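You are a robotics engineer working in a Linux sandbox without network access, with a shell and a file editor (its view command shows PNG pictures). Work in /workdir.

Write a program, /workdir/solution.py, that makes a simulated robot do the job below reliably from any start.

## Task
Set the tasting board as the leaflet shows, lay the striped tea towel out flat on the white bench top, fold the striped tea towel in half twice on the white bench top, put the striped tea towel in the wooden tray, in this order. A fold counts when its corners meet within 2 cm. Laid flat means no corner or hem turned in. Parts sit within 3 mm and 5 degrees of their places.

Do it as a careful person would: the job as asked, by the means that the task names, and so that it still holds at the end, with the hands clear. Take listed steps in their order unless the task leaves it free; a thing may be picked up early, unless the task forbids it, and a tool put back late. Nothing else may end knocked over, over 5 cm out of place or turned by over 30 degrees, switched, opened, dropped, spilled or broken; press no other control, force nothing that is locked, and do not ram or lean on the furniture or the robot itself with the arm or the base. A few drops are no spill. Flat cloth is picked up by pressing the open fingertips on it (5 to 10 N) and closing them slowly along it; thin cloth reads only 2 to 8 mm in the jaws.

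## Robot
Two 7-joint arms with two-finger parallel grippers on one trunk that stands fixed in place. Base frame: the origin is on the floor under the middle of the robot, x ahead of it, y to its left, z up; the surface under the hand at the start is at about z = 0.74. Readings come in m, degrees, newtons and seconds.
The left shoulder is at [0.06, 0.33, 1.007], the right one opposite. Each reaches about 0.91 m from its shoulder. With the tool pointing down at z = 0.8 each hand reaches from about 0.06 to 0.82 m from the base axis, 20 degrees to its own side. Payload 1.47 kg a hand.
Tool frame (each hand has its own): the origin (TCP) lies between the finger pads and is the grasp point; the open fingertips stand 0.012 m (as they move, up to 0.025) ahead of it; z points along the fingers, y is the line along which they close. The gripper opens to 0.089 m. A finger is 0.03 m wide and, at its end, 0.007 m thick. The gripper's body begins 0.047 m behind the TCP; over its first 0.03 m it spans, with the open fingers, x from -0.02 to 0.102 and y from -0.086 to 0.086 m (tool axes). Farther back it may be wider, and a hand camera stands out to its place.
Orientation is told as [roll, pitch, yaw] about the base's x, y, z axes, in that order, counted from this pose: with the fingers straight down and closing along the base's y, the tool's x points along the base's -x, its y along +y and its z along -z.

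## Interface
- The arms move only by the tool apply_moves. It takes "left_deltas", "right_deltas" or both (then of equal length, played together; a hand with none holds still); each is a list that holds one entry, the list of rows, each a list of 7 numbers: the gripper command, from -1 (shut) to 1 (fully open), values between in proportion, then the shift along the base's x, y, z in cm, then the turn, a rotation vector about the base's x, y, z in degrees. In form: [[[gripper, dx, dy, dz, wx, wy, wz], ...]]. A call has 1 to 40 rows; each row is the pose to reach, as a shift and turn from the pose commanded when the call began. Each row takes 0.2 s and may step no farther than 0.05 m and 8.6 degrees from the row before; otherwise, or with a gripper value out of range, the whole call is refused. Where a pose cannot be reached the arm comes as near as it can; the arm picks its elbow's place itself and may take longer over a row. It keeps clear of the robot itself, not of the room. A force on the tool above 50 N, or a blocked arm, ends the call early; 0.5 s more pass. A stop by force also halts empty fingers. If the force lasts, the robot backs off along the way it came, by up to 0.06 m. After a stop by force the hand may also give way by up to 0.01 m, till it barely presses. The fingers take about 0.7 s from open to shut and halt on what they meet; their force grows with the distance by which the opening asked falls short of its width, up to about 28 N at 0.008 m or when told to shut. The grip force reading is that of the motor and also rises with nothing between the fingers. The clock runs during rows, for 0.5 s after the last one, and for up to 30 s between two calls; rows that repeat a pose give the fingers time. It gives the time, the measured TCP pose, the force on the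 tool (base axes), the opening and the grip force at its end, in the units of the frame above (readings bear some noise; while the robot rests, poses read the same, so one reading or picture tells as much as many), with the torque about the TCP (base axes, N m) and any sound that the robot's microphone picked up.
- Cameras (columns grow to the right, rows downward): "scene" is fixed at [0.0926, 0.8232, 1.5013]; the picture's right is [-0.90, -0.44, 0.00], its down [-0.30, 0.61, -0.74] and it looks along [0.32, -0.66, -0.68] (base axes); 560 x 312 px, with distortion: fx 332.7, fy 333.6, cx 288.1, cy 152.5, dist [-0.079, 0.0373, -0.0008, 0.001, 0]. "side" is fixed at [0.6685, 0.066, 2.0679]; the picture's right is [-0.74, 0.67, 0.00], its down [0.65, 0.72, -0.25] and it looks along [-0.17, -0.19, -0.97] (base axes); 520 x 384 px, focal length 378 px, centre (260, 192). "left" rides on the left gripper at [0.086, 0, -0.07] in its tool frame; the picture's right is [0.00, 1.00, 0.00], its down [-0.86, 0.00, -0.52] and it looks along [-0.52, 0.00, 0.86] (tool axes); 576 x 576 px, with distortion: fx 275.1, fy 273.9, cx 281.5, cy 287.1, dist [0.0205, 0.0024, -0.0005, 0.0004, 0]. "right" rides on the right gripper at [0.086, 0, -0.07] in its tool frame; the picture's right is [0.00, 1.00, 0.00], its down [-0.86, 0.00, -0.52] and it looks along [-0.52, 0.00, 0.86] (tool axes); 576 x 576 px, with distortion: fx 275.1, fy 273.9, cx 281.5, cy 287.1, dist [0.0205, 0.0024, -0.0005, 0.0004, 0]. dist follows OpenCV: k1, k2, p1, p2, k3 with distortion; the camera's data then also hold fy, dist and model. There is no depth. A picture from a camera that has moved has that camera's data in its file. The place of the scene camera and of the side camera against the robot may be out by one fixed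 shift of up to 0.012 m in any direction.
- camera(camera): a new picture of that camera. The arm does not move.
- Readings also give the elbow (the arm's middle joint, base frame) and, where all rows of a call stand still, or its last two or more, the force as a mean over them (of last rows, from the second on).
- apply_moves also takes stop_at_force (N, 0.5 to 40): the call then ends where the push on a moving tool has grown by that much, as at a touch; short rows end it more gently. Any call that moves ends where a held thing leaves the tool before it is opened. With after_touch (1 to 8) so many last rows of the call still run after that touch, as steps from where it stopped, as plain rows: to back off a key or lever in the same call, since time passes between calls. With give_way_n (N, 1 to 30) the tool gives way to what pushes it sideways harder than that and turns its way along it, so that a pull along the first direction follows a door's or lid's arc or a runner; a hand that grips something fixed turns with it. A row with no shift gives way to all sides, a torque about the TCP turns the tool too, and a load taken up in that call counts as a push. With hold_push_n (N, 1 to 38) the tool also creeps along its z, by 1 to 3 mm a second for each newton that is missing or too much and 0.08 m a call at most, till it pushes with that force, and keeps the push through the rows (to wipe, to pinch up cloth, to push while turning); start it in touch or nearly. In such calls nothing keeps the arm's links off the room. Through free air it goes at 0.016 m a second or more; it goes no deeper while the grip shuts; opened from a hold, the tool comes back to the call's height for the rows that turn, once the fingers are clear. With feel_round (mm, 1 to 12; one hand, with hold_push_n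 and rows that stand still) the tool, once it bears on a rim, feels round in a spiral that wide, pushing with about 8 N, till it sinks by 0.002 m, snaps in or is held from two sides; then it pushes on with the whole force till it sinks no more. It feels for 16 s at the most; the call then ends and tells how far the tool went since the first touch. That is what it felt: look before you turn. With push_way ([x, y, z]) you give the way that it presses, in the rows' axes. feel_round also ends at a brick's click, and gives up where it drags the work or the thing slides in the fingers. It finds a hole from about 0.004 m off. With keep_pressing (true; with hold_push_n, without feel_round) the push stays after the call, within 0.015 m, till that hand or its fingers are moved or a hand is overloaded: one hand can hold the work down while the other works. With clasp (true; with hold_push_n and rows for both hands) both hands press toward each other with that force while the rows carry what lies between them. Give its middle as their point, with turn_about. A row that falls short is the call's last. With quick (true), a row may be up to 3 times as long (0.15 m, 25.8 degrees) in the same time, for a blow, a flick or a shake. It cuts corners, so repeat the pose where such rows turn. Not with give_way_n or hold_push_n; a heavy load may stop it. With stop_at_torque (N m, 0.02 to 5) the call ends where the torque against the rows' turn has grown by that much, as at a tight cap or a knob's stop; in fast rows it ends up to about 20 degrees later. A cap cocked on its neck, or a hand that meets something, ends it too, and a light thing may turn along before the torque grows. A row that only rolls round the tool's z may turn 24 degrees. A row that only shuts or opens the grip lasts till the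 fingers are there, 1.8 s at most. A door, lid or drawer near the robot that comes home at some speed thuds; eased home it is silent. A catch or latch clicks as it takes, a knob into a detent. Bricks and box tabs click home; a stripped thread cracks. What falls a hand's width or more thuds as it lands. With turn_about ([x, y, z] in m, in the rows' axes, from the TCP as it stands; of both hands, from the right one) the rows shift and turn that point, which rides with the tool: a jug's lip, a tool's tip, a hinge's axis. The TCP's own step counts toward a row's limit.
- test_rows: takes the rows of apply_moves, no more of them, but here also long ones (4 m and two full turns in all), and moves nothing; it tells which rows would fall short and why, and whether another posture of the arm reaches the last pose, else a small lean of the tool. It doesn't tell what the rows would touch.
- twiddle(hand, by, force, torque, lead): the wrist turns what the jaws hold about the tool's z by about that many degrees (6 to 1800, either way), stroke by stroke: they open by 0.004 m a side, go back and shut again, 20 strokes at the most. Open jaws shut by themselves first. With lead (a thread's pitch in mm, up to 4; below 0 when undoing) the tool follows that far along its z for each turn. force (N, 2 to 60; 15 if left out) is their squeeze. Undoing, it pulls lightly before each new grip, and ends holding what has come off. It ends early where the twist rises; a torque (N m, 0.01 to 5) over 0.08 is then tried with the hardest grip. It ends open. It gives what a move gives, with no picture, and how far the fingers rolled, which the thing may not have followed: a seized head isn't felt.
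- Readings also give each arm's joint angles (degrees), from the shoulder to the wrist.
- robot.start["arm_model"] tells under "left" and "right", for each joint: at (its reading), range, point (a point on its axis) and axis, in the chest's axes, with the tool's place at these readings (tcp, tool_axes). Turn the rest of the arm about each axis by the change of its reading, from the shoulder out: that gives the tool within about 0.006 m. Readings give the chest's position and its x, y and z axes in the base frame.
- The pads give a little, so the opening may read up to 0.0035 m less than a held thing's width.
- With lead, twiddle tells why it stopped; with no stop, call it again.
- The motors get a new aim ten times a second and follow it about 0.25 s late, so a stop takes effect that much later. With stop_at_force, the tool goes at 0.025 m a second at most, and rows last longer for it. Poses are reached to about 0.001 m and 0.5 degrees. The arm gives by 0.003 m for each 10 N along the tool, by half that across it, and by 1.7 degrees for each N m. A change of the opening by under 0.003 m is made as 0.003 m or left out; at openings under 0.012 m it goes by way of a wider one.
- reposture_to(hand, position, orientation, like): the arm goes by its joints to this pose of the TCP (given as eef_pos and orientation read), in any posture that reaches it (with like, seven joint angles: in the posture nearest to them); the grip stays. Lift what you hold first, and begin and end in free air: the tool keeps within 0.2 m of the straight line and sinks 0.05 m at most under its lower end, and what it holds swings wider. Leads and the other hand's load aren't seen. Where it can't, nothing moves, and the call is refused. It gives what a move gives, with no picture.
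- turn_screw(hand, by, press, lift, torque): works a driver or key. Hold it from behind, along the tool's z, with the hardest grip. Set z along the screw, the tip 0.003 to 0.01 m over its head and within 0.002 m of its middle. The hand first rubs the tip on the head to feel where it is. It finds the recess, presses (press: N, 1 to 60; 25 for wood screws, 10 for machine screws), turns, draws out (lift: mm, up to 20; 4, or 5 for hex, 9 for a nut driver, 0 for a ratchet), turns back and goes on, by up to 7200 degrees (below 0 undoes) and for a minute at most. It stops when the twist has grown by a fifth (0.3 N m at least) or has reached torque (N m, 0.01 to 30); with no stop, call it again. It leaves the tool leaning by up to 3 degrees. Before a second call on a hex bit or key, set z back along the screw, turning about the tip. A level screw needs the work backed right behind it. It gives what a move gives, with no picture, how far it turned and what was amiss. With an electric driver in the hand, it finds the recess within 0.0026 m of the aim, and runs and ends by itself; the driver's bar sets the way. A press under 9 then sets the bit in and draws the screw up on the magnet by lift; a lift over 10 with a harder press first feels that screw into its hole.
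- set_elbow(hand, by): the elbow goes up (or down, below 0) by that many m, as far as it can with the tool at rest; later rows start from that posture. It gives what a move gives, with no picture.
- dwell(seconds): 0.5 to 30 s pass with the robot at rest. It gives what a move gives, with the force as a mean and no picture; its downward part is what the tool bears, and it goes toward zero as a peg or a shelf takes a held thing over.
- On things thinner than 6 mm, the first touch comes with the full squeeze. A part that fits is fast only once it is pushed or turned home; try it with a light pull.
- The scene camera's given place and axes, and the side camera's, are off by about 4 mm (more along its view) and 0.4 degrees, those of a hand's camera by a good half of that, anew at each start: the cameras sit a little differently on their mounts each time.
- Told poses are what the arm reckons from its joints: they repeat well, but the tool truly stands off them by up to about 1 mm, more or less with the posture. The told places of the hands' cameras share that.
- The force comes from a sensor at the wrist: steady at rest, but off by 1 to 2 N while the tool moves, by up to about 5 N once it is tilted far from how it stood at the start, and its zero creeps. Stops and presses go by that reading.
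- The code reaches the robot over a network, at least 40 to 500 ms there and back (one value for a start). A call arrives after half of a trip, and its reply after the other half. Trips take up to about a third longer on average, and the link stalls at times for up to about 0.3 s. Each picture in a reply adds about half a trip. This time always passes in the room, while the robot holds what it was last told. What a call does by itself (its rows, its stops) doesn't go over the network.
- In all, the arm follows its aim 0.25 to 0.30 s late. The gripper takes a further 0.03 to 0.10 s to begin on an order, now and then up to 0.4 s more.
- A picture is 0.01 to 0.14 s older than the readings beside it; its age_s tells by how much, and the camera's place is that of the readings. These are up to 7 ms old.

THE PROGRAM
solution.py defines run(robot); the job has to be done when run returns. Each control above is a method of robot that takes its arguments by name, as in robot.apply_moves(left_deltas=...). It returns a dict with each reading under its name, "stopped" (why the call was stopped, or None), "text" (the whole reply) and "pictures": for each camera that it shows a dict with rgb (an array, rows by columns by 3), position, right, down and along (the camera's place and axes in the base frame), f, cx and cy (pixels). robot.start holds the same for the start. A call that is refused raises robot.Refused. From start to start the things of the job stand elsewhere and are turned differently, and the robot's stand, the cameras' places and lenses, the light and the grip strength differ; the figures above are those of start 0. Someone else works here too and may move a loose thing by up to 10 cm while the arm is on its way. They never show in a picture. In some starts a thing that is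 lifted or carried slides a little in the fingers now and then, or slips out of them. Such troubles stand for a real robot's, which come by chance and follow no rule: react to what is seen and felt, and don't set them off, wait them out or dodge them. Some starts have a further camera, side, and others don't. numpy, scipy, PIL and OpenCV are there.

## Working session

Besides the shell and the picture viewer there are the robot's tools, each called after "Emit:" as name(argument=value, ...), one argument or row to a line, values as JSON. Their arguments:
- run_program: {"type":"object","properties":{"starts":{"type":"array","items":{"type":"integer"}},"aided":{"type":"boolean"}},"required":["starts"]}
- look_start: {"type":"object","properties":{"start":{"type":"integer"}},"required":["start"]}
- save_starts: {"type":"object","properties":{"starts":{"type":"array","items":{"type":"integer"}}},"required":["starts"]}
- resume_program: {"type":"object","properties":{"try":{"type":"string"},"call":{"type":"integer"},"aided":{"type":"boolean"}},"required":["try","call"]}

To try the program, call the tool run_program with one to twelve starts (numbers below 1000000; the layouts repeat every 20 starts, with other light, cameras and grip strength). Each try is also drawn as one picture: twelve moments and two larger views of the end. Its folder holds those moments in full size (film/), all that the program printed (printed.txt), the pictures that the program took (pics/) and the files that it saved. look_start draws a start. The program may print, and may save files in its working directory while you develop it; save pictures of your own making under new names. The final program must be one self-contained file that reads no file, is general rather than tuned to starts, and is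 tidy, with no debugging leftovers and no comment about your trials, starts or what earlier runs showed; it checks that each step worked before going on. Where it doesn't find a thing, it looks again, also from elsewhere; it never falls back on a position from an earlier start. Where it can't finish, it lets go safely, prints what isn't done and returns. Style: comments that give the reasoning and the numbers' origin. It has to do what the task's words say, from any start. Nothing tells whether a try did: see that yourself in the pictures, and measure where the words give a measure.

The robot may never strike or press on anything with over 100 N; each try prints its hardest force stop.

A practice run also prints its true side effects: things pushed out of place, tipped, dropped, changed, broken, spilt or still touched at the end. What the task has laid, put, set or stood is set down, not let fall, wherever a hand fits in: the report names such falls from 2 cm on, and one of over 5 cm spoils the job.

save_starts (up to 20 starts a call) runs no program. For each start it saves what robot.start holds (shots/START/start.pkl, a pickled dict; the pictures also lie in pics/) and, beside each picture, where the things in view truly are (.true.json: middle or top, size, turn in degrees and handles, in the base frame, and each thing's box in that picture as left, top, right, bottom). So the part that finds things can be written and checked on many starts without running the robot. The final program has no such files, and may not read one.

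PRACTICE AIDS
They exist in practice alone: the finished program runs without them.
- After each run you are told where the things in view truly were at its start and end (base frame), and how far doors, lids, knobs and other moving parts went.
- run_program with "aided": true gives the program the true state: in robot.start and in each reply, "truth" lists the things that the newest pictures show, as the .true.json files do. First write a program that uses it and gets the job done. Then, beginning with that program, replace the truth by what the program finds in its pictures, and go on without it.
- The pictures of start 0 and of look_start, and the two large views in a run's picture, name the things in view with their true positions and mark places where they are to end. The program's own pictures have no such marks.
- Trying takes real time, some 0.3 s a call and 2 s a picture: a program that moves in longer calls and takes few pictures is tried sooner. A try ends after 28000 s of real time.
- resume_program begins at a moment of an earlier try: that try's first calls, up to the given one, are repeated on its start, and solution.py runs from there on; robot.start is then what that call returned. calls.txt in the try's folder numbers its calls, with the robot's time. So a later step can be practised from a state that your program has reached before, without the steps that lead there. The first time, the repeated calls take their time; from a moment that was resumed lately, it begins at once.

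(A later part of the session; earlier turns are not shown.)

```bash
cd /workdir && cat src/60_cloth.py src/80_fold.py
```

```text
# ---------------------------------------------------------------------------- holding cloth

TOUCH_Z = 0.7665      # the TCP's height with nearly shut fingertips on a layer of cloth
HANG_Z = 1.18         # the towel's length hangs free from here
HOLDING = 0.0013      # empty jaws read less, a doubled layer 0.002 or more
PINCH_GAP = 0.048     # a narrower strip is too stiff to buckle up between the fingers
OTHER = {"left": "right", "right": "left"}
PARKED = {"left": Pose((0.33, 0.55), 1.02, 200), "right": Pose((0.36, -0.6), 1.02, 160)}
PARKED_JOINTS = [-40, -15, 0, 125, 0, 72, 0]   # the elbow straight above the line of the arm


class Slipped(Failed):
    """The cloth is not in every hand that should have it."""


class Line:
    """Two hands on a line, with their fingers closing across it.

    The heading points from the right hand to the left; flips: each hand's yaw against it.
    """

    def __init__(self, middle, heading, span, flips):
        self.middle, self.heading, self.span, self.flips = np.array(middle), heading, span, flips

    @classmethod
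    def through(cls, poses, flips):
        left, right = poses["left"].xy, poses["right"].xy
        return cls((left + right) / 2, wrap(heading(left - right) - 90.0) + 90.0, dist(left, right), flips)

    def but(self, **changes):
        return Line(**{**vars(self), **changes})

    def holding(self, z, tilt=0.0):
        """Shut hands, leaned as little as reach and the room between them call for.

        The tilt, in degrees, raises the line's left end.
        """
        way = direction(self.heading)
        level, rise = self.span / 2 * direction(tilt)
        for splay in range(0, 31, 5):
            poses = {}
            for hand, side in zip(HANDS, (1, -1)):
                xy = self.middle + side * level * way
                lean = tilt * way + splay * unit(0.7 * unit(xy - SHOULDER[hand]) - side * way)
                yaw = within_turn(hand, xy, self.heading + self.flips[hand])
                poses[hand] = in_reach(hand, Pose(xy, z + side * rise, yaw, lean, 0.0))
            if room_between(*poses.values()) > 0.012:
                break
        return poses


def within_turn(hand, xy, yaw):
    """The nearest yaw that keeps the last joint (175 degrees each way) off its stops."""
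    return np.clip(yaw, mid_yaw(hand, xy) - 162, mid_yaw(hand, xy) + 162)


def scooping(pin, inward, yaw, gap, thick):
    """The inner fingertip on a pile of cloth at the pin; the outer one (7 mm) on the bench."""
    roll, tip = np.arcsin(thick / (max(gap, 0.01) + 0.007)), fingertip(gap)
    return Pose(pin - (tip * np.sin(roll) + gap / 2 * np.cos(roll)) * inward,
                BENCH_Z - 0.001 + thick + tip * np.cos(roll) - gap / 2 * np.sin(roll),
                yaw, np.degrees(roll) * inward, gap)


class ClothHands:
    """Pinching, lifting and laying cloth."""

    def __init__(self, bench):
        self.bench, self.arms = bench, bench.arms

    @property
    def holders(self):
        return [h for h in HANDS if self.arms.pose[h].gap == 0.0 and self.arms.gap(h) >= HOLDING]

    def pinch_choices(self, hand, spot, yaws, gap=PINCH_GAP):
        """The poses that can pinch a spot, each with its cost; the best yaws come first.

        The hand may pitch, but not roll: that would lift one finger off the cloth.
        """
        choices = []
        for rank, yaw in enumerate(yaws):
            for pitch in (0, 7, -7, 14, -14, 21, -21, 28, -28):
                pose = Pose(spot, TOUCH_Z + 0.0002 * abs(pitch), wind(hand, spot, yaw), pitch * direction(yaw), gap)
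                if (pose.yaw == within_turn(hand, spot, pose.yaw) and spot[0] > self.bench.edge + 0.012
                        and NEAREST < stretch(hand, pose) < FARTHEST + 0.012
                        and self.bench.clearance(hand_points(pose)) > 0.003):
                    choices.append((abs(pitch) + 4 * rank, pose))
        return sorted(choices, key=lambda c: c[0])

    def plan(self, choices):
        """The cheapest poses that leave room between the hands; None if there are none."""
        both = [choices.get(h, [(0.0, self.arms.pose[h])])[:30] for h in HANDS]
        for _, left, right in sorted(((a + b, l, r) for a, l in both[0] for b, r in both[1]),
                                     key=lambda plan: plan[0]):
            if room_between(left, right) > 0.015:
                return {h: p for h, p in zip(HANDS, (left, right)) if h in choices}
        return None

    def approach(self, poses):
        """Each hand turns to its yaw while it is still well apart from the other one."""
        goals = {**self.arms.pose, **poses}
        for hand in sorted(poses, reverse=True):
            away = 0.06 * unit(goals[hand].xy - goals[OTHER[hand]].xy)
            self.bench.travel({hand: poses[hand].but(xy=poses[hand].xy + away, z=0.9)})
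        if not self.arms.move({h: [p.but(z=0.85), p.but(z=p.z + 0.012)] for h, p in poses.items()},
                              step=0.025, rest=1):
            raise Failed("a hand did not get to the cloth")

    def pinch(self, poses):
        self.approach(poses)
        self.gather(poses)

    def gather(self, poses, push=7):
        """Presses the open fingertips on the cloth and shuts them slowly along it."""
        for _ in range(3):
            # The fingers are only told a row at a time if the rows differ in place, too.
            shares = (1, 1, 1, 1, 0.85, 0.7, 0.55, 0.4, 0.25, 0, 0, 0)
            self.arms.play({h: [self.arms.pose[h].but(gap=poses[h].gap * share,
                                                      xy=self.arms.pose[h].xy + (0.0002 * (k % 2) * (k > 3), 0))
                                for k, share in enumerate(shares)] for h in poses}, hold_push_n=push)
            log('pinched',*[self.arms.gap(h) for h in poses])
            poses = {h: p.but(gap=p.gap + 0.008) for h, p in poses.items() if h not in self.holders}
            if not poses:
                return
            self.arms.move({h: p.but(z=p.z + 0.012, gap=0.0) for h, p in poses.items()})
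            self.arms.grip({h: p.gap for h, p in poses.items()})
        raise Slipped("the cloth could not be pinched")

    def scoop(self, hand, pin, inward, yaw, gap, thick, floor=0.0):
        """One fingertip holds a pile down, while the other pushes its edge up into the jaws.

        A pinch from above takes the lower layers only by chance; this takes them all.
        """
        first = scooping(pin, inward, yaw, gap, thick)
        self.approach({hand: first.but(z=first.z + floor - 0.006)})
        self.arms.play({hand: [self.arms.pose[hand]] * 8}, hold_push_n=PAR['push'])
        down = self.arms.pose[hand]; log('down',round(1e3*(down.z-first.z),1))
        gaps = np.linspace(gap, 0.008, int((gap - 0.008) / 0.0045) + 1)
        rows = [scooping(pin, inward, yaw, g, thick + min(0.0008, 0.0002 * k)) for k, g in enumerate(gaps)]
        rows += [rows[-1].but(xy=rows[-1].xy + 0.002 * inward)] * 3
        # The arm follows a row later than the fingers do.
        rows = [p.but(xy=p.xy - first.xy + down.xy, z=p.z - first.z + down.z, gap=g)
                for p, g in zip(rows, [gap, *gaps, 0.0, 0.0])]
        for _ in range(4):
            if self.arms.play({hand: rows}, hold_push_n=PAR['push']):
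                break
            # As the cloth buckles, the robot may take it for lost and stop.
            gap = self.arms.gap(hand); log('stop',gap)
            rows = [p for p in rows if p.gap < gap]
            rows = [self.arms.pose[hand].but(z=rows[0].z - 0.001, gap=gap - 0.0005)] * 3 + rows
        log('scooped',self.arms.gap(hand))

    def follow(self, stations, step=0.03, rest=0, **options):
        """Takes the holding hands through these poses; raises Slipped if one is empty then."""
        self.arms.move({h: [s[h] for s in stations] for h in stations[0]}, step, 7.0, rest, **options)
        if any(h not in self.holders for h in stations[0]):
            log('SLIPPED',*[self.arms.gap(h) for h in stations[0]])
            raise Slipped("the cloth slipped from the fingers")

    def clear(self, poses):
        """These poses, each raised till the hand could open there without touching anything."""
        poses = dict(poses)
        for hand in poses:
            while self.bench.clearance(hand_points(poses[hand].but(gap=0.045))) < 0.006:
                poses[hand] = poses[hand].but(z=poses[hand].z + 0.005)
        return poses

    def raised(self, hands, by):
        return {h: in_reach(h, self.arms.pose[h].but(z=self.arms.pose[h].z + by)) for h in hands}

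    def release(self, hands, gap=0.045):
        self.arms.grip({h: gap for h in hands})
        self.arms.move(self.raised(hands, 0.04), step=0.02)

    def sliding_pose(self, hand, spots, shift):
        """Fingertips on the first of these spots from which they can go on freely; or None."""
        for xy in spots:
            ends = [in_reach(hand, Pose(at, TOUCH_Z, mid_yaw(hand, xy), gap=0.03)) for at in (xy, xy + shift)]
            pose = max(ends, key=lambda p: np.linalg.norm(p.lean))
            lowest = hand_points(pose)[:, 2].min()
            pose = pose.but(xy=xy - 0.02 * pose.axes[:2, 2], z=pose.z + BENCH_Z - lowest - 0.004)
            if all(self.bench.clearance(hand_points(pose) + (*(t * shift), 0.0)) > 0.008 for t in (0, 0.5, 1)):
                return pose
        return None

    def slide(self, poses, shifts):
        """Presses the fingertips on flat cloth and draws it along the bench."""
        self.approach(poses)
        self.arms.play({h: [self.arms.pose[h].but(xy=self.arms.pose[h].xy + t * shifts[h])
                            for t in (0, 0, 0, *np.linspace(0, 1, 10), 1)] for h in poses}, hold_push_n=4)
        self.arms.move(self.raised(poses, 0.04), step=0.02)

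    def park(self, hand):
        """Takes an empty hand out of the other one's way and view."""
        pose = self.arms.pose[hand]
        if dist(pose.xy, PARKED[hand].xy) > 0.01:
            away = 0.07 * unit(pose.xy - self.arms.pose[OTHER[hand]].xy)
            self.bench.travel({hand: pose.but(xy=pose.xy + away, z=max(pose.z, 0.95))})
            self.bench.travel({hand: PARKED[hand]})
        if self.arms.elbow_is_out(hand):
            self.arms.repose(hand, PARKED_JOINTS)


# ---------------------------------------------------------------------------- folding the towel

HALF_FINGER = 0.015


class TowelFolder:
    """Each fold is made by pinching both ends of the crease and lifting: the halves fall together."""

    def __init__(self, spreader):
        self.spreader, self.bench = spreader, spreader.bench
        self.arms, self.hands = spreader.arms, spreader.hands

    def corners_in(self, view):
        """Near right, far right, far left, near left."""
        shape = view.rectangle()
        return np.array(sorted(shape.corners, key=lambda c: heading(c - shape.xy)))

    def calibrate(self, middle):
        """Sees the flat towel from three sides; that tells how the right camera sits."""
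        self.arms.mount["right"] = np.zeros(6)
        views = [self.spreader.see("right", middle, z, yaw) for yaw, z in ((90, 1.13), (180, 1.08), (270, 1.13))]
        self.arms.mount["right"], corners = fit_mount([(v.plan.pic, v.quadrangle()) for v in views], BENCH_Z + 0.002)
        log('mount',self.arms.mount['right']); dcorners(self,corners)
        return corners

    def square_up(self, corners):
        """Hanging by one diagonal leaves the weave askew; a pull on the other one rights it."""
        for _ in range(3):
            short, long = sorted((corners[0::2], corners[1::2]), key=lambda ends: dist(*ends))
            lack = dist(*long) - dist(*short)
            log('LOOK lack',lack,tsum(self.spreader))
            if lack < 0.007:
                break
            ends = dict(zip(HANDS, sorted(short, key=lambda c: -c[1])))
            out = {h: unit(ends[h] - ends[OTHER[h]]) for h in HANDS}
            shifts = {h: PAR['pull'] * lack / 2 * out[h] for h in HANDS}
            insets = np.arange(0.045, 0.15, 0.015)
            poses = {h: self.hands.sliding_pose(h, ends[h] - np.outer(insets, out[h]), shifts[h]) for h in HANDS}
            if not all(poses.values()) or room_between(*poses.values()) < 0.015:
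                break
            self.hands.slide(poses, shifts)
            corners = self.spreader.look().quadrangle()
        return corners

    def plan_line(self, line):
        way = direction(line.heading)
        spots = dict(zip(HANDS, (line.middle + line.span / 2 * way, line.middle - line.span / 2 * way)))
        poses = self.hands.plan({h: self.hands.pinch_choices(h, xy, [line.heading + line.flips[h]], 0.05)
                                 for h, xy in spots.items()})
        if not poses:
            raise Failed("the towel's middle is out of reach")
        return poses

    def tip_over(self, hands, way, by):
        """Lets go of an upright crease so that it falls forward."""
        self.arms.grip({h: 0.02 for h in hands})
        poses = {h: self.arms.pose[h].but(xy=self.arms.pose[h].xy + by * way) for h in hands}
        self.arms.move({h: [in_reach(h, p.but(z=p.z + up)) for up in (0.02, 0.07)] for h, p in poses.items()}, step=0.015)

    def fold_first(self, corners):
        near_right, far_right, far_left, near_left = corners
        left, right = (near_left + far_left) / 2, (near_right + far_right) / 2
        line = Line((left + right) / 2, heading(left - right), dist(left, right) - 2 * FROM_ACROSS, dict.fromkeys(HANDS, 0.0))
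        self.hands.pinch(self.plan_line(line))
        self.hands.follow([line.holding(0.82), line.holding(0.985)], step=0.025, rest=1)
        way, origin = direction(60.0), self.spreader.origin
        end = origin + (max(0.2, 0.5 - origin[0]), 0.2) + 0.085 * way
        stations = [line.but(middle=end - back * way, heading=turn).holding(TOUCH_Z + up)
                    for back, up, turn in ((0.22, 0.2, 145), (0.17, 0.155, 150), (0.048, 0.035, 150), (0.013, 0.006, 150), (0.0, 0.006, 150))]
        self.hands.follow(stations[:1], step=0.025)
        self.arms.settle(stations[0]); dhang(self)
        self.hands.follow(stations[1:], step=0.017, rest=1); dhang(self)
        self.tip_over(HANDS, way, 0.025)

    def fold_second(self, shape):
        out = shape.axes[0] * -np.sign(shape.axes[0, 1])
        way = left_of(out)
        strip = PAR['strip']
        inset = strip / np.sqrt(2)
        reach, half = shape.size[1] / 2 - inset, shape.size[0] / 2 - inset
        sides = {"left": -1, "right": 1}
        yaws = {"left": heading(out) % 360 - 45, "right": heading(out) % 360 - 135}
        rel=frame(self,shape.xy+shape.size[1]/2*way+shape.size[0]/2*out,way,out); rel('before')
        for h in HANDS:
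            self.hands.scoop(h, shape.xy - reach * way + sides[h] * half * out, unit(way - sides[h] * out), yaws[h], strip + 0.01, 0.0035)
        rel('shut'); big(self.arms,'1'); big(self.arms,'1','right')
        def at(angle, up):
            c, s = direction(angle)
            xy = {h: shape.xy - (reach + PAR['over'] * angle / 180) * c * way + sides[h] * half * out for h in HANDS}
            return {h: in_reach(h, Pose(xy[h], TOUCH_Z + up + 0.8 * reach * s, within_turn(h, xy[h], yaws[h] - sides[h] * 45 * (1 - c)), gap=0.0)) for h in HANDS}
        self.hands.follow([at(a, 0.004) for a in (20, 45, 70, 90)], step=0.02); rel('top'); log(self.arms.gap('left'),self.arms.gap('right')); snap(self.arms,'2',HANDS)
        self.hands.follow([at(a, 0.012) for a in (110, 135, 160, 180)], step=0.015, rest=1); rel('end'); big(self.arms,'3'); big(self.arms,'3','right')
        self.unroll({h: unit(way + sides[h] * out) for h in HANDS}); rel('off'); big(self.arms,'5'); big(self.arms,'5','right')
        return way

    def unroll(self, ways):
        """Lets go of scooped edges; the finger ahead makes room for them to spring flat."""
        poses = {h: self.arms.pose[h] for h in ways}
        self.arms.play({h: [in_reach(h, p.but(gap=gap, xy=p.xy + gap / 2 * ways[h])) for gap in (0.015, 0.03, 0.045, 0.045)]
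                        for h, p in poses.items()})
        self.arms.move(self.hands.raised(ways, 0.04), step=0.02, rest=1)

    def carry(self, shape, way):
        """Takes the folded towel by its open edge, which lies this way, and draws it into the tray."""
        out = shape.axes[0] * np.sign(shape.axes[0] @ way)
        strip = PAR['strip3']
        pin = shape.xy + (shape.size[0] / 2 - strip) * out
        rel=frame(self,None,out,-left_of(out)); rel('before')
        self.hands.scoop("right", pin, -out, wind("right", pin, heading(out) - 90.0), strip + 0.01, 0.007); rel('shut'); big(self.arms,'6','right')
        pose = self.arms.pose["right"].but(lean=(0, 0), xy=pin)
        tray = self.bench.tray
        across = tray.axes[0] * -np.sign(tray.axes[0, 1])
        yaw = pose.yaw + wrap(heading(across) - heading(out))
        end = tray.xy + (0.072 - strip) * across
        at = lambda back, up: {"right": in_reach("right", Pose(end - back * across, TOUCH_Z + up, yaw, gap=0.0))}
        up = PAR['high']
        self.hands.follow([{"right": in_reach("right", pose.but(xy=pose.xy - 0.01 * out, z=TOUCH_Z + 0.05))},
                           {"right": in_reach("right", pose.but(xy=pose.xy - 0.04 * out, z=TOUCH_Z + up))}, at(0.25, up)], step=0.02)
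        rel=frame(self,None,across,-left_of(across)); rel('lifted'); snap(self.arms,'7')
        self.hands.follow([at(0.13, up), at(0.08, 0.07), at(0.03, 0.035), at(0.008, 0.016), at(0.0, 0.016)], step=0.017, rest=1); rel('laid'); snap(self.arms,'8')
        self.unroll({"right": across}); rel('off')
```

Emit:
resume_program(
  try="032_start8",
  call=175,
  aided=true,
)

```text
start 8: the program ran to its end; ended at 593 s after 57 calls; force stops 0; side effects: none; picture: runs/056_start8/film.png
truly, at the start (base frame, m): tasting board middle [0.524, 0.118, 0.749], turned 106.0 degrees; brewing cup middle [0.497, 0.322, 0.768], turned -82.0 degrees; china lid middle [0.433, 0.419, 0.754], turned 178.0 degrees; tasting bowl middle [0.361, 0.05, 0.759], turned -70.0 degrees; tasting bowl middle [0.383, 0.283, 0.759], turned 55.0 degrees; tasting bowl middle [0.608, 0.324, 0.759], turned -44.0 degrees; striped tea towel middle [0.513, -0.127, 0.759], its own corners [[0.415, -0.148, 0.741], [0.499, -0.173, 0.741], [0.575, -0.02, 0.742], [0.468, -0.05, 0.741]], 21% lying open; white bench top top [0.646, -0.11, 0.74], turned -90.0 degrees; towel tray top [0.486, -0.47, 0.745], turned -90.0 degrees; leaflet middle [0.84, 0.258, 0.873], turned -93.0 degrees
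truly, at the end (base frame, m): tasting board middle [0.523, 0.118, 0.749], turned 106.0 degrees; brewing cup middle [0.499, 0.073, 0.779], turned -79.0 degrees; china lid middle [0.499, 0.073, 0.814], turned -180.0 degrees; tasting bowl middle [0.546, 0.162, 0.771], turned -46.0 degrees; tasting bowl middle [0.567, 0.093, 0.771], turned -178.0 degrees; tasting bowl middle [0.479, 0.142, 0.771], turned 45.0 degrees; striped tea towel middle [0.499, -0.421, 0.759], its own corners [[0.456, -0.402, 0.751], [0.532, -0.357, 0.741], [0.395, -0.479, 0.752], [0.413, -0.484, 0.746]], 30% lying open; white bench top top [0.646, -0.11, 0.74], turned -90.0 degrees; towel tray top [0.486, -0.47, 0.745], turned -90.0 degrees; wooden tray middle [0.486, -0.47, 0.752], turned -90.0 degrees
```

```bash
cd /workdir && cat src/70_towel.py src/50_towel_see.py
```

```text
# ---------------------------------------------------------------------------- laying the towel out

# A pinch raises a pleat. At a corner it is made this far in from the edge that it runs along
# and from the other one, so that both fingertips bear fully on the cloth.
FROM_ALONG, FROM_ACROSS = 0.028, 0.019

# The hand's yaw against the hands' line at which the cloth is not twisted, when they hold a
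# diagonal and when they hold a short hem; at_corner: it has pinched a corner that lay open.
Grip = namedtuple("Grip", "flip hem_flip at_corner")


class TowelSpreader:
    def __init__(self, bench):
        self.bench, self.arms, self.hands = bench, bench.arms, ClothHands(bench)
        # The towel has room only with its length along x, in the lane between tray and board.
        # Places on the bench count from the lane's near right corner.
        self.origin = np.array([bench.edge + 0.018, bench.tray.corners[:, 1].max()])
        width = bench.board.corners[:, 1].min() - self.origin[1]
        self.middle = min(width / 2, 0.185)
        self.lane = self.origin + (TOWEL_LENGTH / 2, self.middle)
        self.grips = {}   # of the hands that hold, in the order of taking hold

    def see(self, hand, middle, z=1.14, yaw=180):
        if self.arms.elbow_is_out(hand):
            self.hands.park(hand)
        pic = self.bench.look_at(hand, middle - 0.03 * direction(yaw), z, yaw)
        return TowelView(Plan(pic, BENCH_Z + 0.002, middle, 0.4))

    def look(self):
        """The whole towel from above, wherever it is."""
        self.bench.rise(HANDS)
        self.hands.park("left")
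        middle, z, view = self.lane, 1.14, None
        for aside in ((-0.1, 0.25), (0.0, -0.3), (-0.15, 0.0), (0.0, 0.0)):
            seen = self.see("right", middle, z)
            view = seen if seen.found else view
            if seen.found and seen.whole:
                break
            middle, z = seen.centre if seen.found else self.lane + aside, 1.17
        if view is None:
            raise Failed("the towel was not found")
        dlook(self,view)
        return view

    def spread_out(self):
        """Lays the towel flat, and gives the view that shows it so."""
        for _ in range(PAR.get('rounds',12)):
            view = self.look()
            faults = self.faults(view)
            log('faults',faults)
            if faults is not None and faults.max() < PAR.get('flat',0.009):
                return view
            if self.arms.reply['clock']>PAR['tmax']: break
            try:
                if not any(self.lay_from(*hem) for hem in self.short_hems(view, faults is not None)):
                    self.unfurl(view)
            except Failed as e:
                log('EXC',e)
            self.put_down()
        raise Failed("the towel does not lie flat")

    def faults(self, view):
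        """How far the near corners, the far ones and the hems are drawn in; None if it isn't spread."""
        shape = view.rectangle()
        if view.area < 0.8 * TOWEL_LENGTH * TOWEL_WIDTH or abs(shape.axes[1, 0]) < 0.85:
            return None
        short = np.maximum((TOWEL_WIDTH, TOWEL_LENGTH) - shape.size, 0.0)
        corners = shape.corners
        hems = view.gap_to(np.linspace(corners, np.roll(corners, 1, 0), 9)[1:-1].reshape(-1, 2))
        corners = view.gap_to(corners[np.argsort(corners[:, 0])])
        return np.array([corners[:2].max(), corners[2:].max(), hems.max(), *short])

    def short_hems(self, view, spread):
        """The hems that can be taken: left corner, right corner and the way the towel runs from them."""
        hems = []
        if spread:
            shape = view.rectangle()
            side = shape.axes[1] * np.sign(shape.axes[1, 0])
            corners = sorted(sorted(shape.corners, key=lambda c: c[0])[:2], key=lambda c: -c[1])
            for k, hem in enumerate((-left_of(side), left_of(side))):
                # A corner that is turned in is taken where the cloth now ends.
                tip = view.outline[np.argmin((view.outline - corners[k]) @ (side + hem))]
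                corners[k] = corners[k] if dist(tip, corners[k]) < 0.006 else tip
            hems.append((*corners, side))
        tips = [t for t in view.tips() if t.is_open]
        return hems + [(a.xy, b.xy, unit(a.side + b.side)) for a in tips for b in tips
                       if a.xy[1] > b.xy[1] and a.ends_hem_at(b.xy, 0.27) and b.ends_hem_at(a.xy, 0.27)]

    def lay_from(self, left, right, side):
        """Takes a hem by its corners and lays the towel out. False if they are out of reach."""
        way = left_of(side) * np.sign(left_of(side) @ (left - right))
        spots = {"left": left - FROM_ACROSS * way, "right": right + FROM_ACROSS * way}
        poses = self.hands.plan({h: self.hands.pinch_choices(h, xy + FROM_ALONG * side, [heading(way), heading(-way)])
                                 for h, xy in spots.items()})
        if poses:
            log('HEM'); dwhich(self,left,right)
            self.hands.pinch(poses)
            flips = {h: 180.0 * (abs(wrap(p.yaw - heading(way))) > 90) for h, p in poses.items()}
            self.lay_out(self.lift(Line.through(poses, flips)))
        return bool(poses)

    def unfurl(self, view):
        """Goes hand over hand from corner to corner, and lays the towel down from a short hem.

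        What hangs lowest from any spot is a corner, and from a corner it is the opposite one.
        Held by that diagonal and laid down, the towel shows its other two corners.
        """
        self.take_first(view)
        for count in range(4):
            if not self.trail(*self.grips):
                return
            line = self.draw_taut({h: g.flip for h, g in self.grips.items()})
            # Between the grips at two corners, a long edge measures 0.35 and the diagonal 0.43.
            if line.span > (0.335 if all(g.at_corner for g in self.grips.values()) else 0.385):
                break
            older, newer = self.grips
            worse = newer if count == 0 and self.grips[older].at_corner else older
            self.hands.follow([line.but(middle=self.lane, span=min(line.span, 0.2)).holding(HANG_Z + 0.03)], 0.04)
            self.let_go(worse)
        else:
            return
        if self.lay_diagonal(line):
            line = self.draw_taut({h: g.hem_flip for h, g in self.grips.items()})
            if line.span < 0.29 and all(g.at_corner for g in self.grips.values()):
                self.lay_out(line)
            elif line.span < 0.29:
                self.lay_away(line)

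    def let_go(self, hand):
        self.hands.release([hand])
        del self.grips[hand]

    def take(self, hand, tip, toward, depth=0.022):
        """Pinches a tip, with the pleat pointing toward where the other hand is to hold.

        Of the two triangles that hang from a diagonal, the one beside a pleat curls up. The
        left one is wanted, so at a corner the left hand pleats along the long edge and the
        right hand along the hem. False if the hand cannot get at the tip.
        """
        spot, turns = tip.xy + depth * tip.inward, (0, 20, -20, 40, -40)
        if tip.is_open:
            toward, across = (tip.side, tip.hem) if hand == "left" else (tip.hem, tip.side)
            spot, turns = tip.xy + FROM_ALONG * across + FROM_ACROSS * toward, (0, 10, -10)
        sense = 1 if hand == "right" else -1
        along = heading(sense * toward)
        hem = heading(sense * tip.hem) if tip.is_open else along
        first = along if abs(wrap(along - hem - 45)) < 90 else along + 180
        yaws = [first + flip + turn for flip in (0, 180) for turn in turns]
        poses = self.hands.plan({hand: self.hands.pinch_choices(hand, spot, yaws)})
        if poses:
            log('take',hand[0],round(100*tip.match),'yaw',round(poses[hand].yaw)); dwhich(self,tip.xy)
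            self.hands.pinch(poses)
            flip = 180.0 * (abs(wrap(poses[hand].yaw - along)) > 90)
            # With its camera toward the chest, the hand would have no room at the bench's edge.
            hem_flip = max(wrap(along + flip - hem - 45) + 45, -30.0)
            # What passed for a corner may be a fold's end; its pleat is then 3.6 mm or more.
            self.grips[hand] = Grip(flip, hem_flip, tip.is_open and self.arms.gap(hand) < 0.0042)
        return bool(poses)

    def take_first(self, view):
        """Takes the likeliest corner, with the left hand if it reaches: that one is to keep it."""
        self.grips = {}
        tips = sorted(view.tips(), key=lambda t: -t.match - t.is_open - 1.5 * dist(t.xy, view.centre))
        for tip in tips + [Tip(view.centre, direction(0), 0.0)]:
            for hand in HANDS:
                if self.hands.pinch_choices(hand, tip.xy + 0.02 * tip.inward, range(0, 360, 30)):
                    self.hands.park(OTHER[hand])
                    # Of a heap, the fingers should get no more than the outermost fold.
                    if self.take(hand, tip, tip.inward, depth=0.012):
                        return
        raise Failed("the hands cannot get at the towel")

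    def trail(self, hand):
        """Hangs the towel from this hand and draws it out; True once the other hand has its end."""
        # The longest free stretch of the bench runs from behind the tray to before the board.
        start, end = self.origin + {"left": [(0.28, 0.12), (0.03, 0.48)], "right": [(0.11, 0.29), (0.42, -0.04)]}[hand]
        pose, other = self.arms.pose[hand], OTHER[hand]
        stations = [{hand: in_reach(hand, pose.but(z=max(pose.z, 0.95)))}]
        for t, z in ((0.0, 1.27), (0.12, 1.21), (0.85, 0.9), (1.0, 0.83)):
            xy = start + t * (end - start)
            stations.append({hand: in_reach(hand, Pose(xy, z, within_turn(hand, xy, 125.0 + self.grips[hand].flip), gap=0.0))})
        self.hands.park(other)
        self.hands.follow(stations[:2], step=0.04, rest=4)
        self.hands.follow(stations[2:], step=0.04)
        view = self.see(other, start + 0.2 * (end - start))
        log('trail',hand[0]); dlook(self,view)
        tips = [t for t in view.tips() if dist(t.xy, end) > 0.14] if view.found else []
        tips.sort(key=lambda t: -dist(t.xy, end) - 0.05 * t.match - 0.07 * (t.match > 0.86))
        return any(self.take(other, tip, end - tip.xy) for tip in tips[:3])

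    def lift(self, line):
        """Lifts the towel with both hands till it hangs free over the lane. Gives their line."""
        held = line.but(middle=self.origin + (0.1, self.middle), heading=90.0, span=max(line.span, 0.18))
        halfway = line.but(middle=(line.middle + held.middle) / 2, heading=(line.heading + 90.0) / 2)
        self.hands.follow([self.hands.raised(HANDS, 0.04)], step=0.02)
        self.hands.follow([halfway.holding(1.03), held.holding(HANG_Z)], step=0.035, rest=2)
        return held

    def draw_taut(self, flips):
        """Lifts the towel and parts the hands till they feel it pull. Gives their line."""
        line = Line.through(self.arms.pose, flips)
        line = self.lift(line.but(span=line.span - 0.01))
        self.hands.follow([line.but(span=0.49).holding(HANG_Z)], step=0.003, stop_at_force=PAR['taut'])
        log('span',Line.through(self.arms.pose,flips).span,*[h[0]+str(int(flips[h]))+'uc'[int(g.at_corner)] for h,g in self.grips.items()])
        return line.but(span=Line.through(self.arms.pose, flips).span - 0.003)

    def lay(self, line, y, track):
        """Lays the hanging towel down. track: the hands' x in the lane and height over the bench."""
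        stations = [self.hands.clear(line.but(middle=self.origin + (x, y)).holding(TOUCH_Z + up)) for x, up in track]
        self.hands.follow(stations[:1], step=0.03, rest=4)
        self.hands.follow(stations[1:])

    def lay_diagonal(self, line):
        """Lays down the two triangles, 0.235 deep, that hang from a diagonal.

        True once the right hand has the tip of the left one; else both hands have let go.
        """
        # The right hand stops above the tray, so that the left tip stays clear of the board.
        deeper = 0.0 if line.span > 0.385 else 0.05
        self.lay(line, 0.16, [(0.33 + deeper, 0.26 + deeper), (0.25 + deeper, 0.2 + deeper), (0.06, 0.035)])
        self.let_go("right")
        view = self.see("right", self.origin + (0.2, 0.17))
        dlook(self,view)
        held = self.arms.pose["left"].xy
        tips = view.tips() if view.found else []
        for tip in tips:
            tip.is_open = tip.match > 0.6 and tip.ends_hem_at(held, 0.185)
            if tip.is_open and self.take("right", tip, tip.hem):
                return True
        # A tip that has curled up is known by its place, if the left hand has a true corner.
        tips = [t for t in tips if 0.19 < dist(t.xy, held) < 0.28 and -50 < heading(t.xy - held) < -5]
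        for tip in sorted(tips, key=lambda t: -t.xy[0])[:1] if self.grips["left"].at_corner else []:
            log('by place')
            if self.take("right", tip, unit(held - tip.xy)):
                return True
        self.arms.move(self.hands.clear({"left": in_reach("left", self.arms.pose["left"].but(z=TOUCH_Z + 0.01))}))
        self.let_go("left")
        return False

    def lay_away(self, line):
        """Draws the free hem up over the bench's edge, which smooths it; it stays within reach."""
        start = max(-0.045, 0.19 - self.origin[0])
        self.lay(line, self.middle - 0.015, [(start, 0.415), (start, 0.345), (0.108, 0.255), (0.338, 0.035), (0.378, 0.008)])
        self.hands.release(HANDS, 0.03)

    def lay_out(self, line):
        """Lays the towel down from a short hem, the free hem first and at the far end.

        Let go on the bench, the held hem would stay pleated. So it is let go beyond the
        bench's edge, where it falls straight, and the towel is then drawn back on.
        """
        self.lay(line, self.middle, [(0.43, 0.385), (0.32, 0.325), (0.03, 0.04), (-0.035, 0.02)])
        self.hands.release(HANDS)
        self.draw_on(self.look())

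    def draw_on(self, view):
        """Draws the towel by its far hem till all of it lies on the bench."""
        shape = view.rectangle()
        far = sorted(sorted(shape.corners, key=lambda c: -c[0])[:2], key=lambda c: -c[1])
        shift = np.array([self.origin[0] + TOWEL_LENGTH + 0.002 - np.mean(far, 0)[0], 0.0])
        insets = np.arange(0.045, 0.2, 0.015)
        poses = {h: self.hands.sliding_pose(h, corner + np.outer(insets, unit(shape.xy - corner)), shift)
                 for h, corner in zip(HANDS, far)}
        if not all(poses.values()) or room_between(*poses.values()) < 0.015:
            poses = {"right": self.hands.sliding_pose("right", np.mean(far, 0) - np.outer(insets - 0.02, (1, 0)), shift)}
        log('slide',shift[0],len(poses))
        if all(poses.values()):
            self.hands.slide(poses, dict.fromkeys(poses, shift))

    def put_down(self):
        """Lowers what the hands still hold over the lane and lets go."""
        holders = self.hands.holders
        if len(holders) == 2:
            self.arms.grip({holders.pop(): 0.045})
        for hand in holders:
            self.bench.rise([OTHER[hand]])
            self.hands.park(OTHER[hand])
            pose = self.arms.pose[hand]
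            xy = np.clip(pose.xy, self.lane - (0.1, 0.05), self.lane + (0.1, 0.05))
            self.arms.move({hand: [in_reach(hand, Pose(xy, z, within_turn(hand, xy, pose.yaw), gap=0.0))
                                   for z in (max(pose.z, 0.87), 0.79)]}, step=0.03)
            self.hands.release([hand])


# ---------------------------------------------------------------------------- seeing the towel

# The towel, measured lying flat: the stripes run along its length; each edge band is blue.
TOWEL_LENGTH, TOWEL_WIDTH = 0.395, 0.294
STRIPE_PERIOD, WHITE_STRIPE, EDGE_BANDS = 0.038, 0.0125, (0.026, 0.016)


class Tip:
    """A point that sticks out of the towel's outline.

    match is near 1 where the stripes round it are those of a corner lying open; side and
    hem are then the ways in which the long edge and the short one run from it.
    """

    def __init__(self, xy, inward, match, side=None, hem=None):
        self.xy, self.inward, self.match, self.side, self.hem = xy, inward, match, side, hem
        self.is_open = match > 0.75

    def ends_hem_at(self, xy, least):
        """Whether this corner's short hem runs to that place, and is at least so long."""
        return least < dist(self.xy, xy) < 0.31 and self.hem @ unit(xy - self.xy) > 0.9


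class TowelView:
    """The towel's blue stripes and outline in a plan of the bench."""

    def __init__(self, plan):
        self.plan = plan
        colour = plan.colour
        # Lit folds still have twice as much blue as red; the bluest shadows have 1.3 times.
        blue = (colour[..., 2] > 1.6 * colour[..., 0]) & (colour[..., 2] > 0.25) & plan.seen
        blue = plan.opened(blue, 0.003)
        blobs = plan.outlines(plan.closed(blue, 0.031))   # bridges the white stripes
        self.found = bool(blobs) and area_of(blobs[0]) > 0.002
        if self.found:
            self.outline = blobs[0]
            self.mask = plan.filled(self.outline)
            self.blue = blue & self.mask
            self.area = area_of(self.outline)
            self.centre = plan.xy[self.mask].mean(0)
            self.whole = plan.shows_all(self.outline)

    def rectangle(self):
        """The rectangle that most of the outline lies on; its yaw is that of its shorter side."""
        def block(p):
            return Block(p[:2], BENCH_Z, p[2:4], np.degrees(p[4]))

        first = Block.round_outline(self.outline, BENCH_Z)
        fit = least_squares(lambda p: block(p).beside(self.outline) / 0.0015,
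                            [*first.xy, *(first.size - 0.002), np.radians(first.yaw)],
                            x_scale=0.002, loss="cauchy")
        return block(fit.x)

    def quadrangle(self):
        """Where lines along the four sides meet: near right, far right, far left, near left."""
        shape = self.rectangle()
        corners = np.array(sorted(shape.corners, key=lambda c: heading(c - shape.xy)))
        sides = []
        for start, end in zip(corners, np.roll(corners, -1, 0)):
            way = unit(end - start)
            along, aside = ((self.outline - start) @ np.column_stack([way, left_of(way)])).T
            near = (abs(aside) < 0.015) & (along > 0.02) & (along < dist(start, end) - 0.02)
            # White stripes end at a hem unseen, which dents it: the outer part is what counts.
            for _ in range(2):
                fit = np.polyfit(along[near], aside[near], 1)
                near &= aside < np.polyval(fit, along) + 0.0005
            normal = left_of(way) - fit[0] * way
            sides.append((normal, normal @ start + fit[1]))
        return np.array([np.linalg.solve([a[0], b[0]], [a[1], b[1]])
                         for a, b in zip(sides[-1:] + sides, sides)])

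    def gap_to(self, places):
        """How far each place is from the outline."""
        return np.linalg.norm(self.outline - np.asarray(places)[:, None], axis=2).min(1)

    def tips(self):
        """The outline's convex points, each tried against the pattern of a corner."""
        line, reach = self.outline, int(0.024 / self.plan.cell)
        chord = (np.roll(line, reach, 0) + np.roll(line, -reach, 0)) / 2
        jut = np.linalg.norm(chord - line, axis=1) * self.plan.sample(self.mask, chord)
        tips = []
        for i in np.argsort(-jut):
            if jut[i] < 0.0075:
                break
            if all(dist(line[i], t.xy) > 0.022 for t in tips):
                tips.append(self._as_corner(line[i], unit(chord[i] - line[i])))
        return tips

    def _as_corner(self, xy, inward):
        # A patch of 45 by 62 mm from the corner on takes in the edge band, the first white
        # stripe and part of the next blue one; a 10 mm margin round it has to be bare bench.
        u, v = (a.ravel() for a in np.meshgrid(np.arange(-0.0085, 0.045, 0.003),
                                               np.arange(-0.0085, 0.062, 0.003)))
        shifts = np.stack(np.meshgrid(*[np.arange(-0.004, 0.0041, 0.002)] * 2), -1).reshape(-1, 2)
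        best = Tip(xy, inward, 0.0)
        for band in EDGE_BANDS:
            inside = (u > 0) & (v > 0)
            stripe = inside & ((v < band) | ((v - band) % STRIPE_PERIOD > WHITE_STRIPE))
            parts = (stripe, inside & ~stripe, (u < 0) & (v > 0), v < 0)
            for side in (1, -1):
                for turn in np.arange(-28.0, 29.0, 4.0):
                    along = direction(heading(inward) - 45 * side + turn)
                    across = side * left_of(along)
                    patch = np.outer(u, along) + np.outer(v, across)
                    right = self.plan.sample(self.blue, xy + shifts[:, None] + patch) == stripe
                    score = np.prod([right[:, part].mean(1) for part in parts], axis=0)
                    k = np.argmax(score)
                    if score[k] > best.match:
                        best = Tip(xy + shifts[k], unit(along + across), score[k], along, across)
        return best if best.match > 0.5 else Tip(xy, inward, best.match)
```

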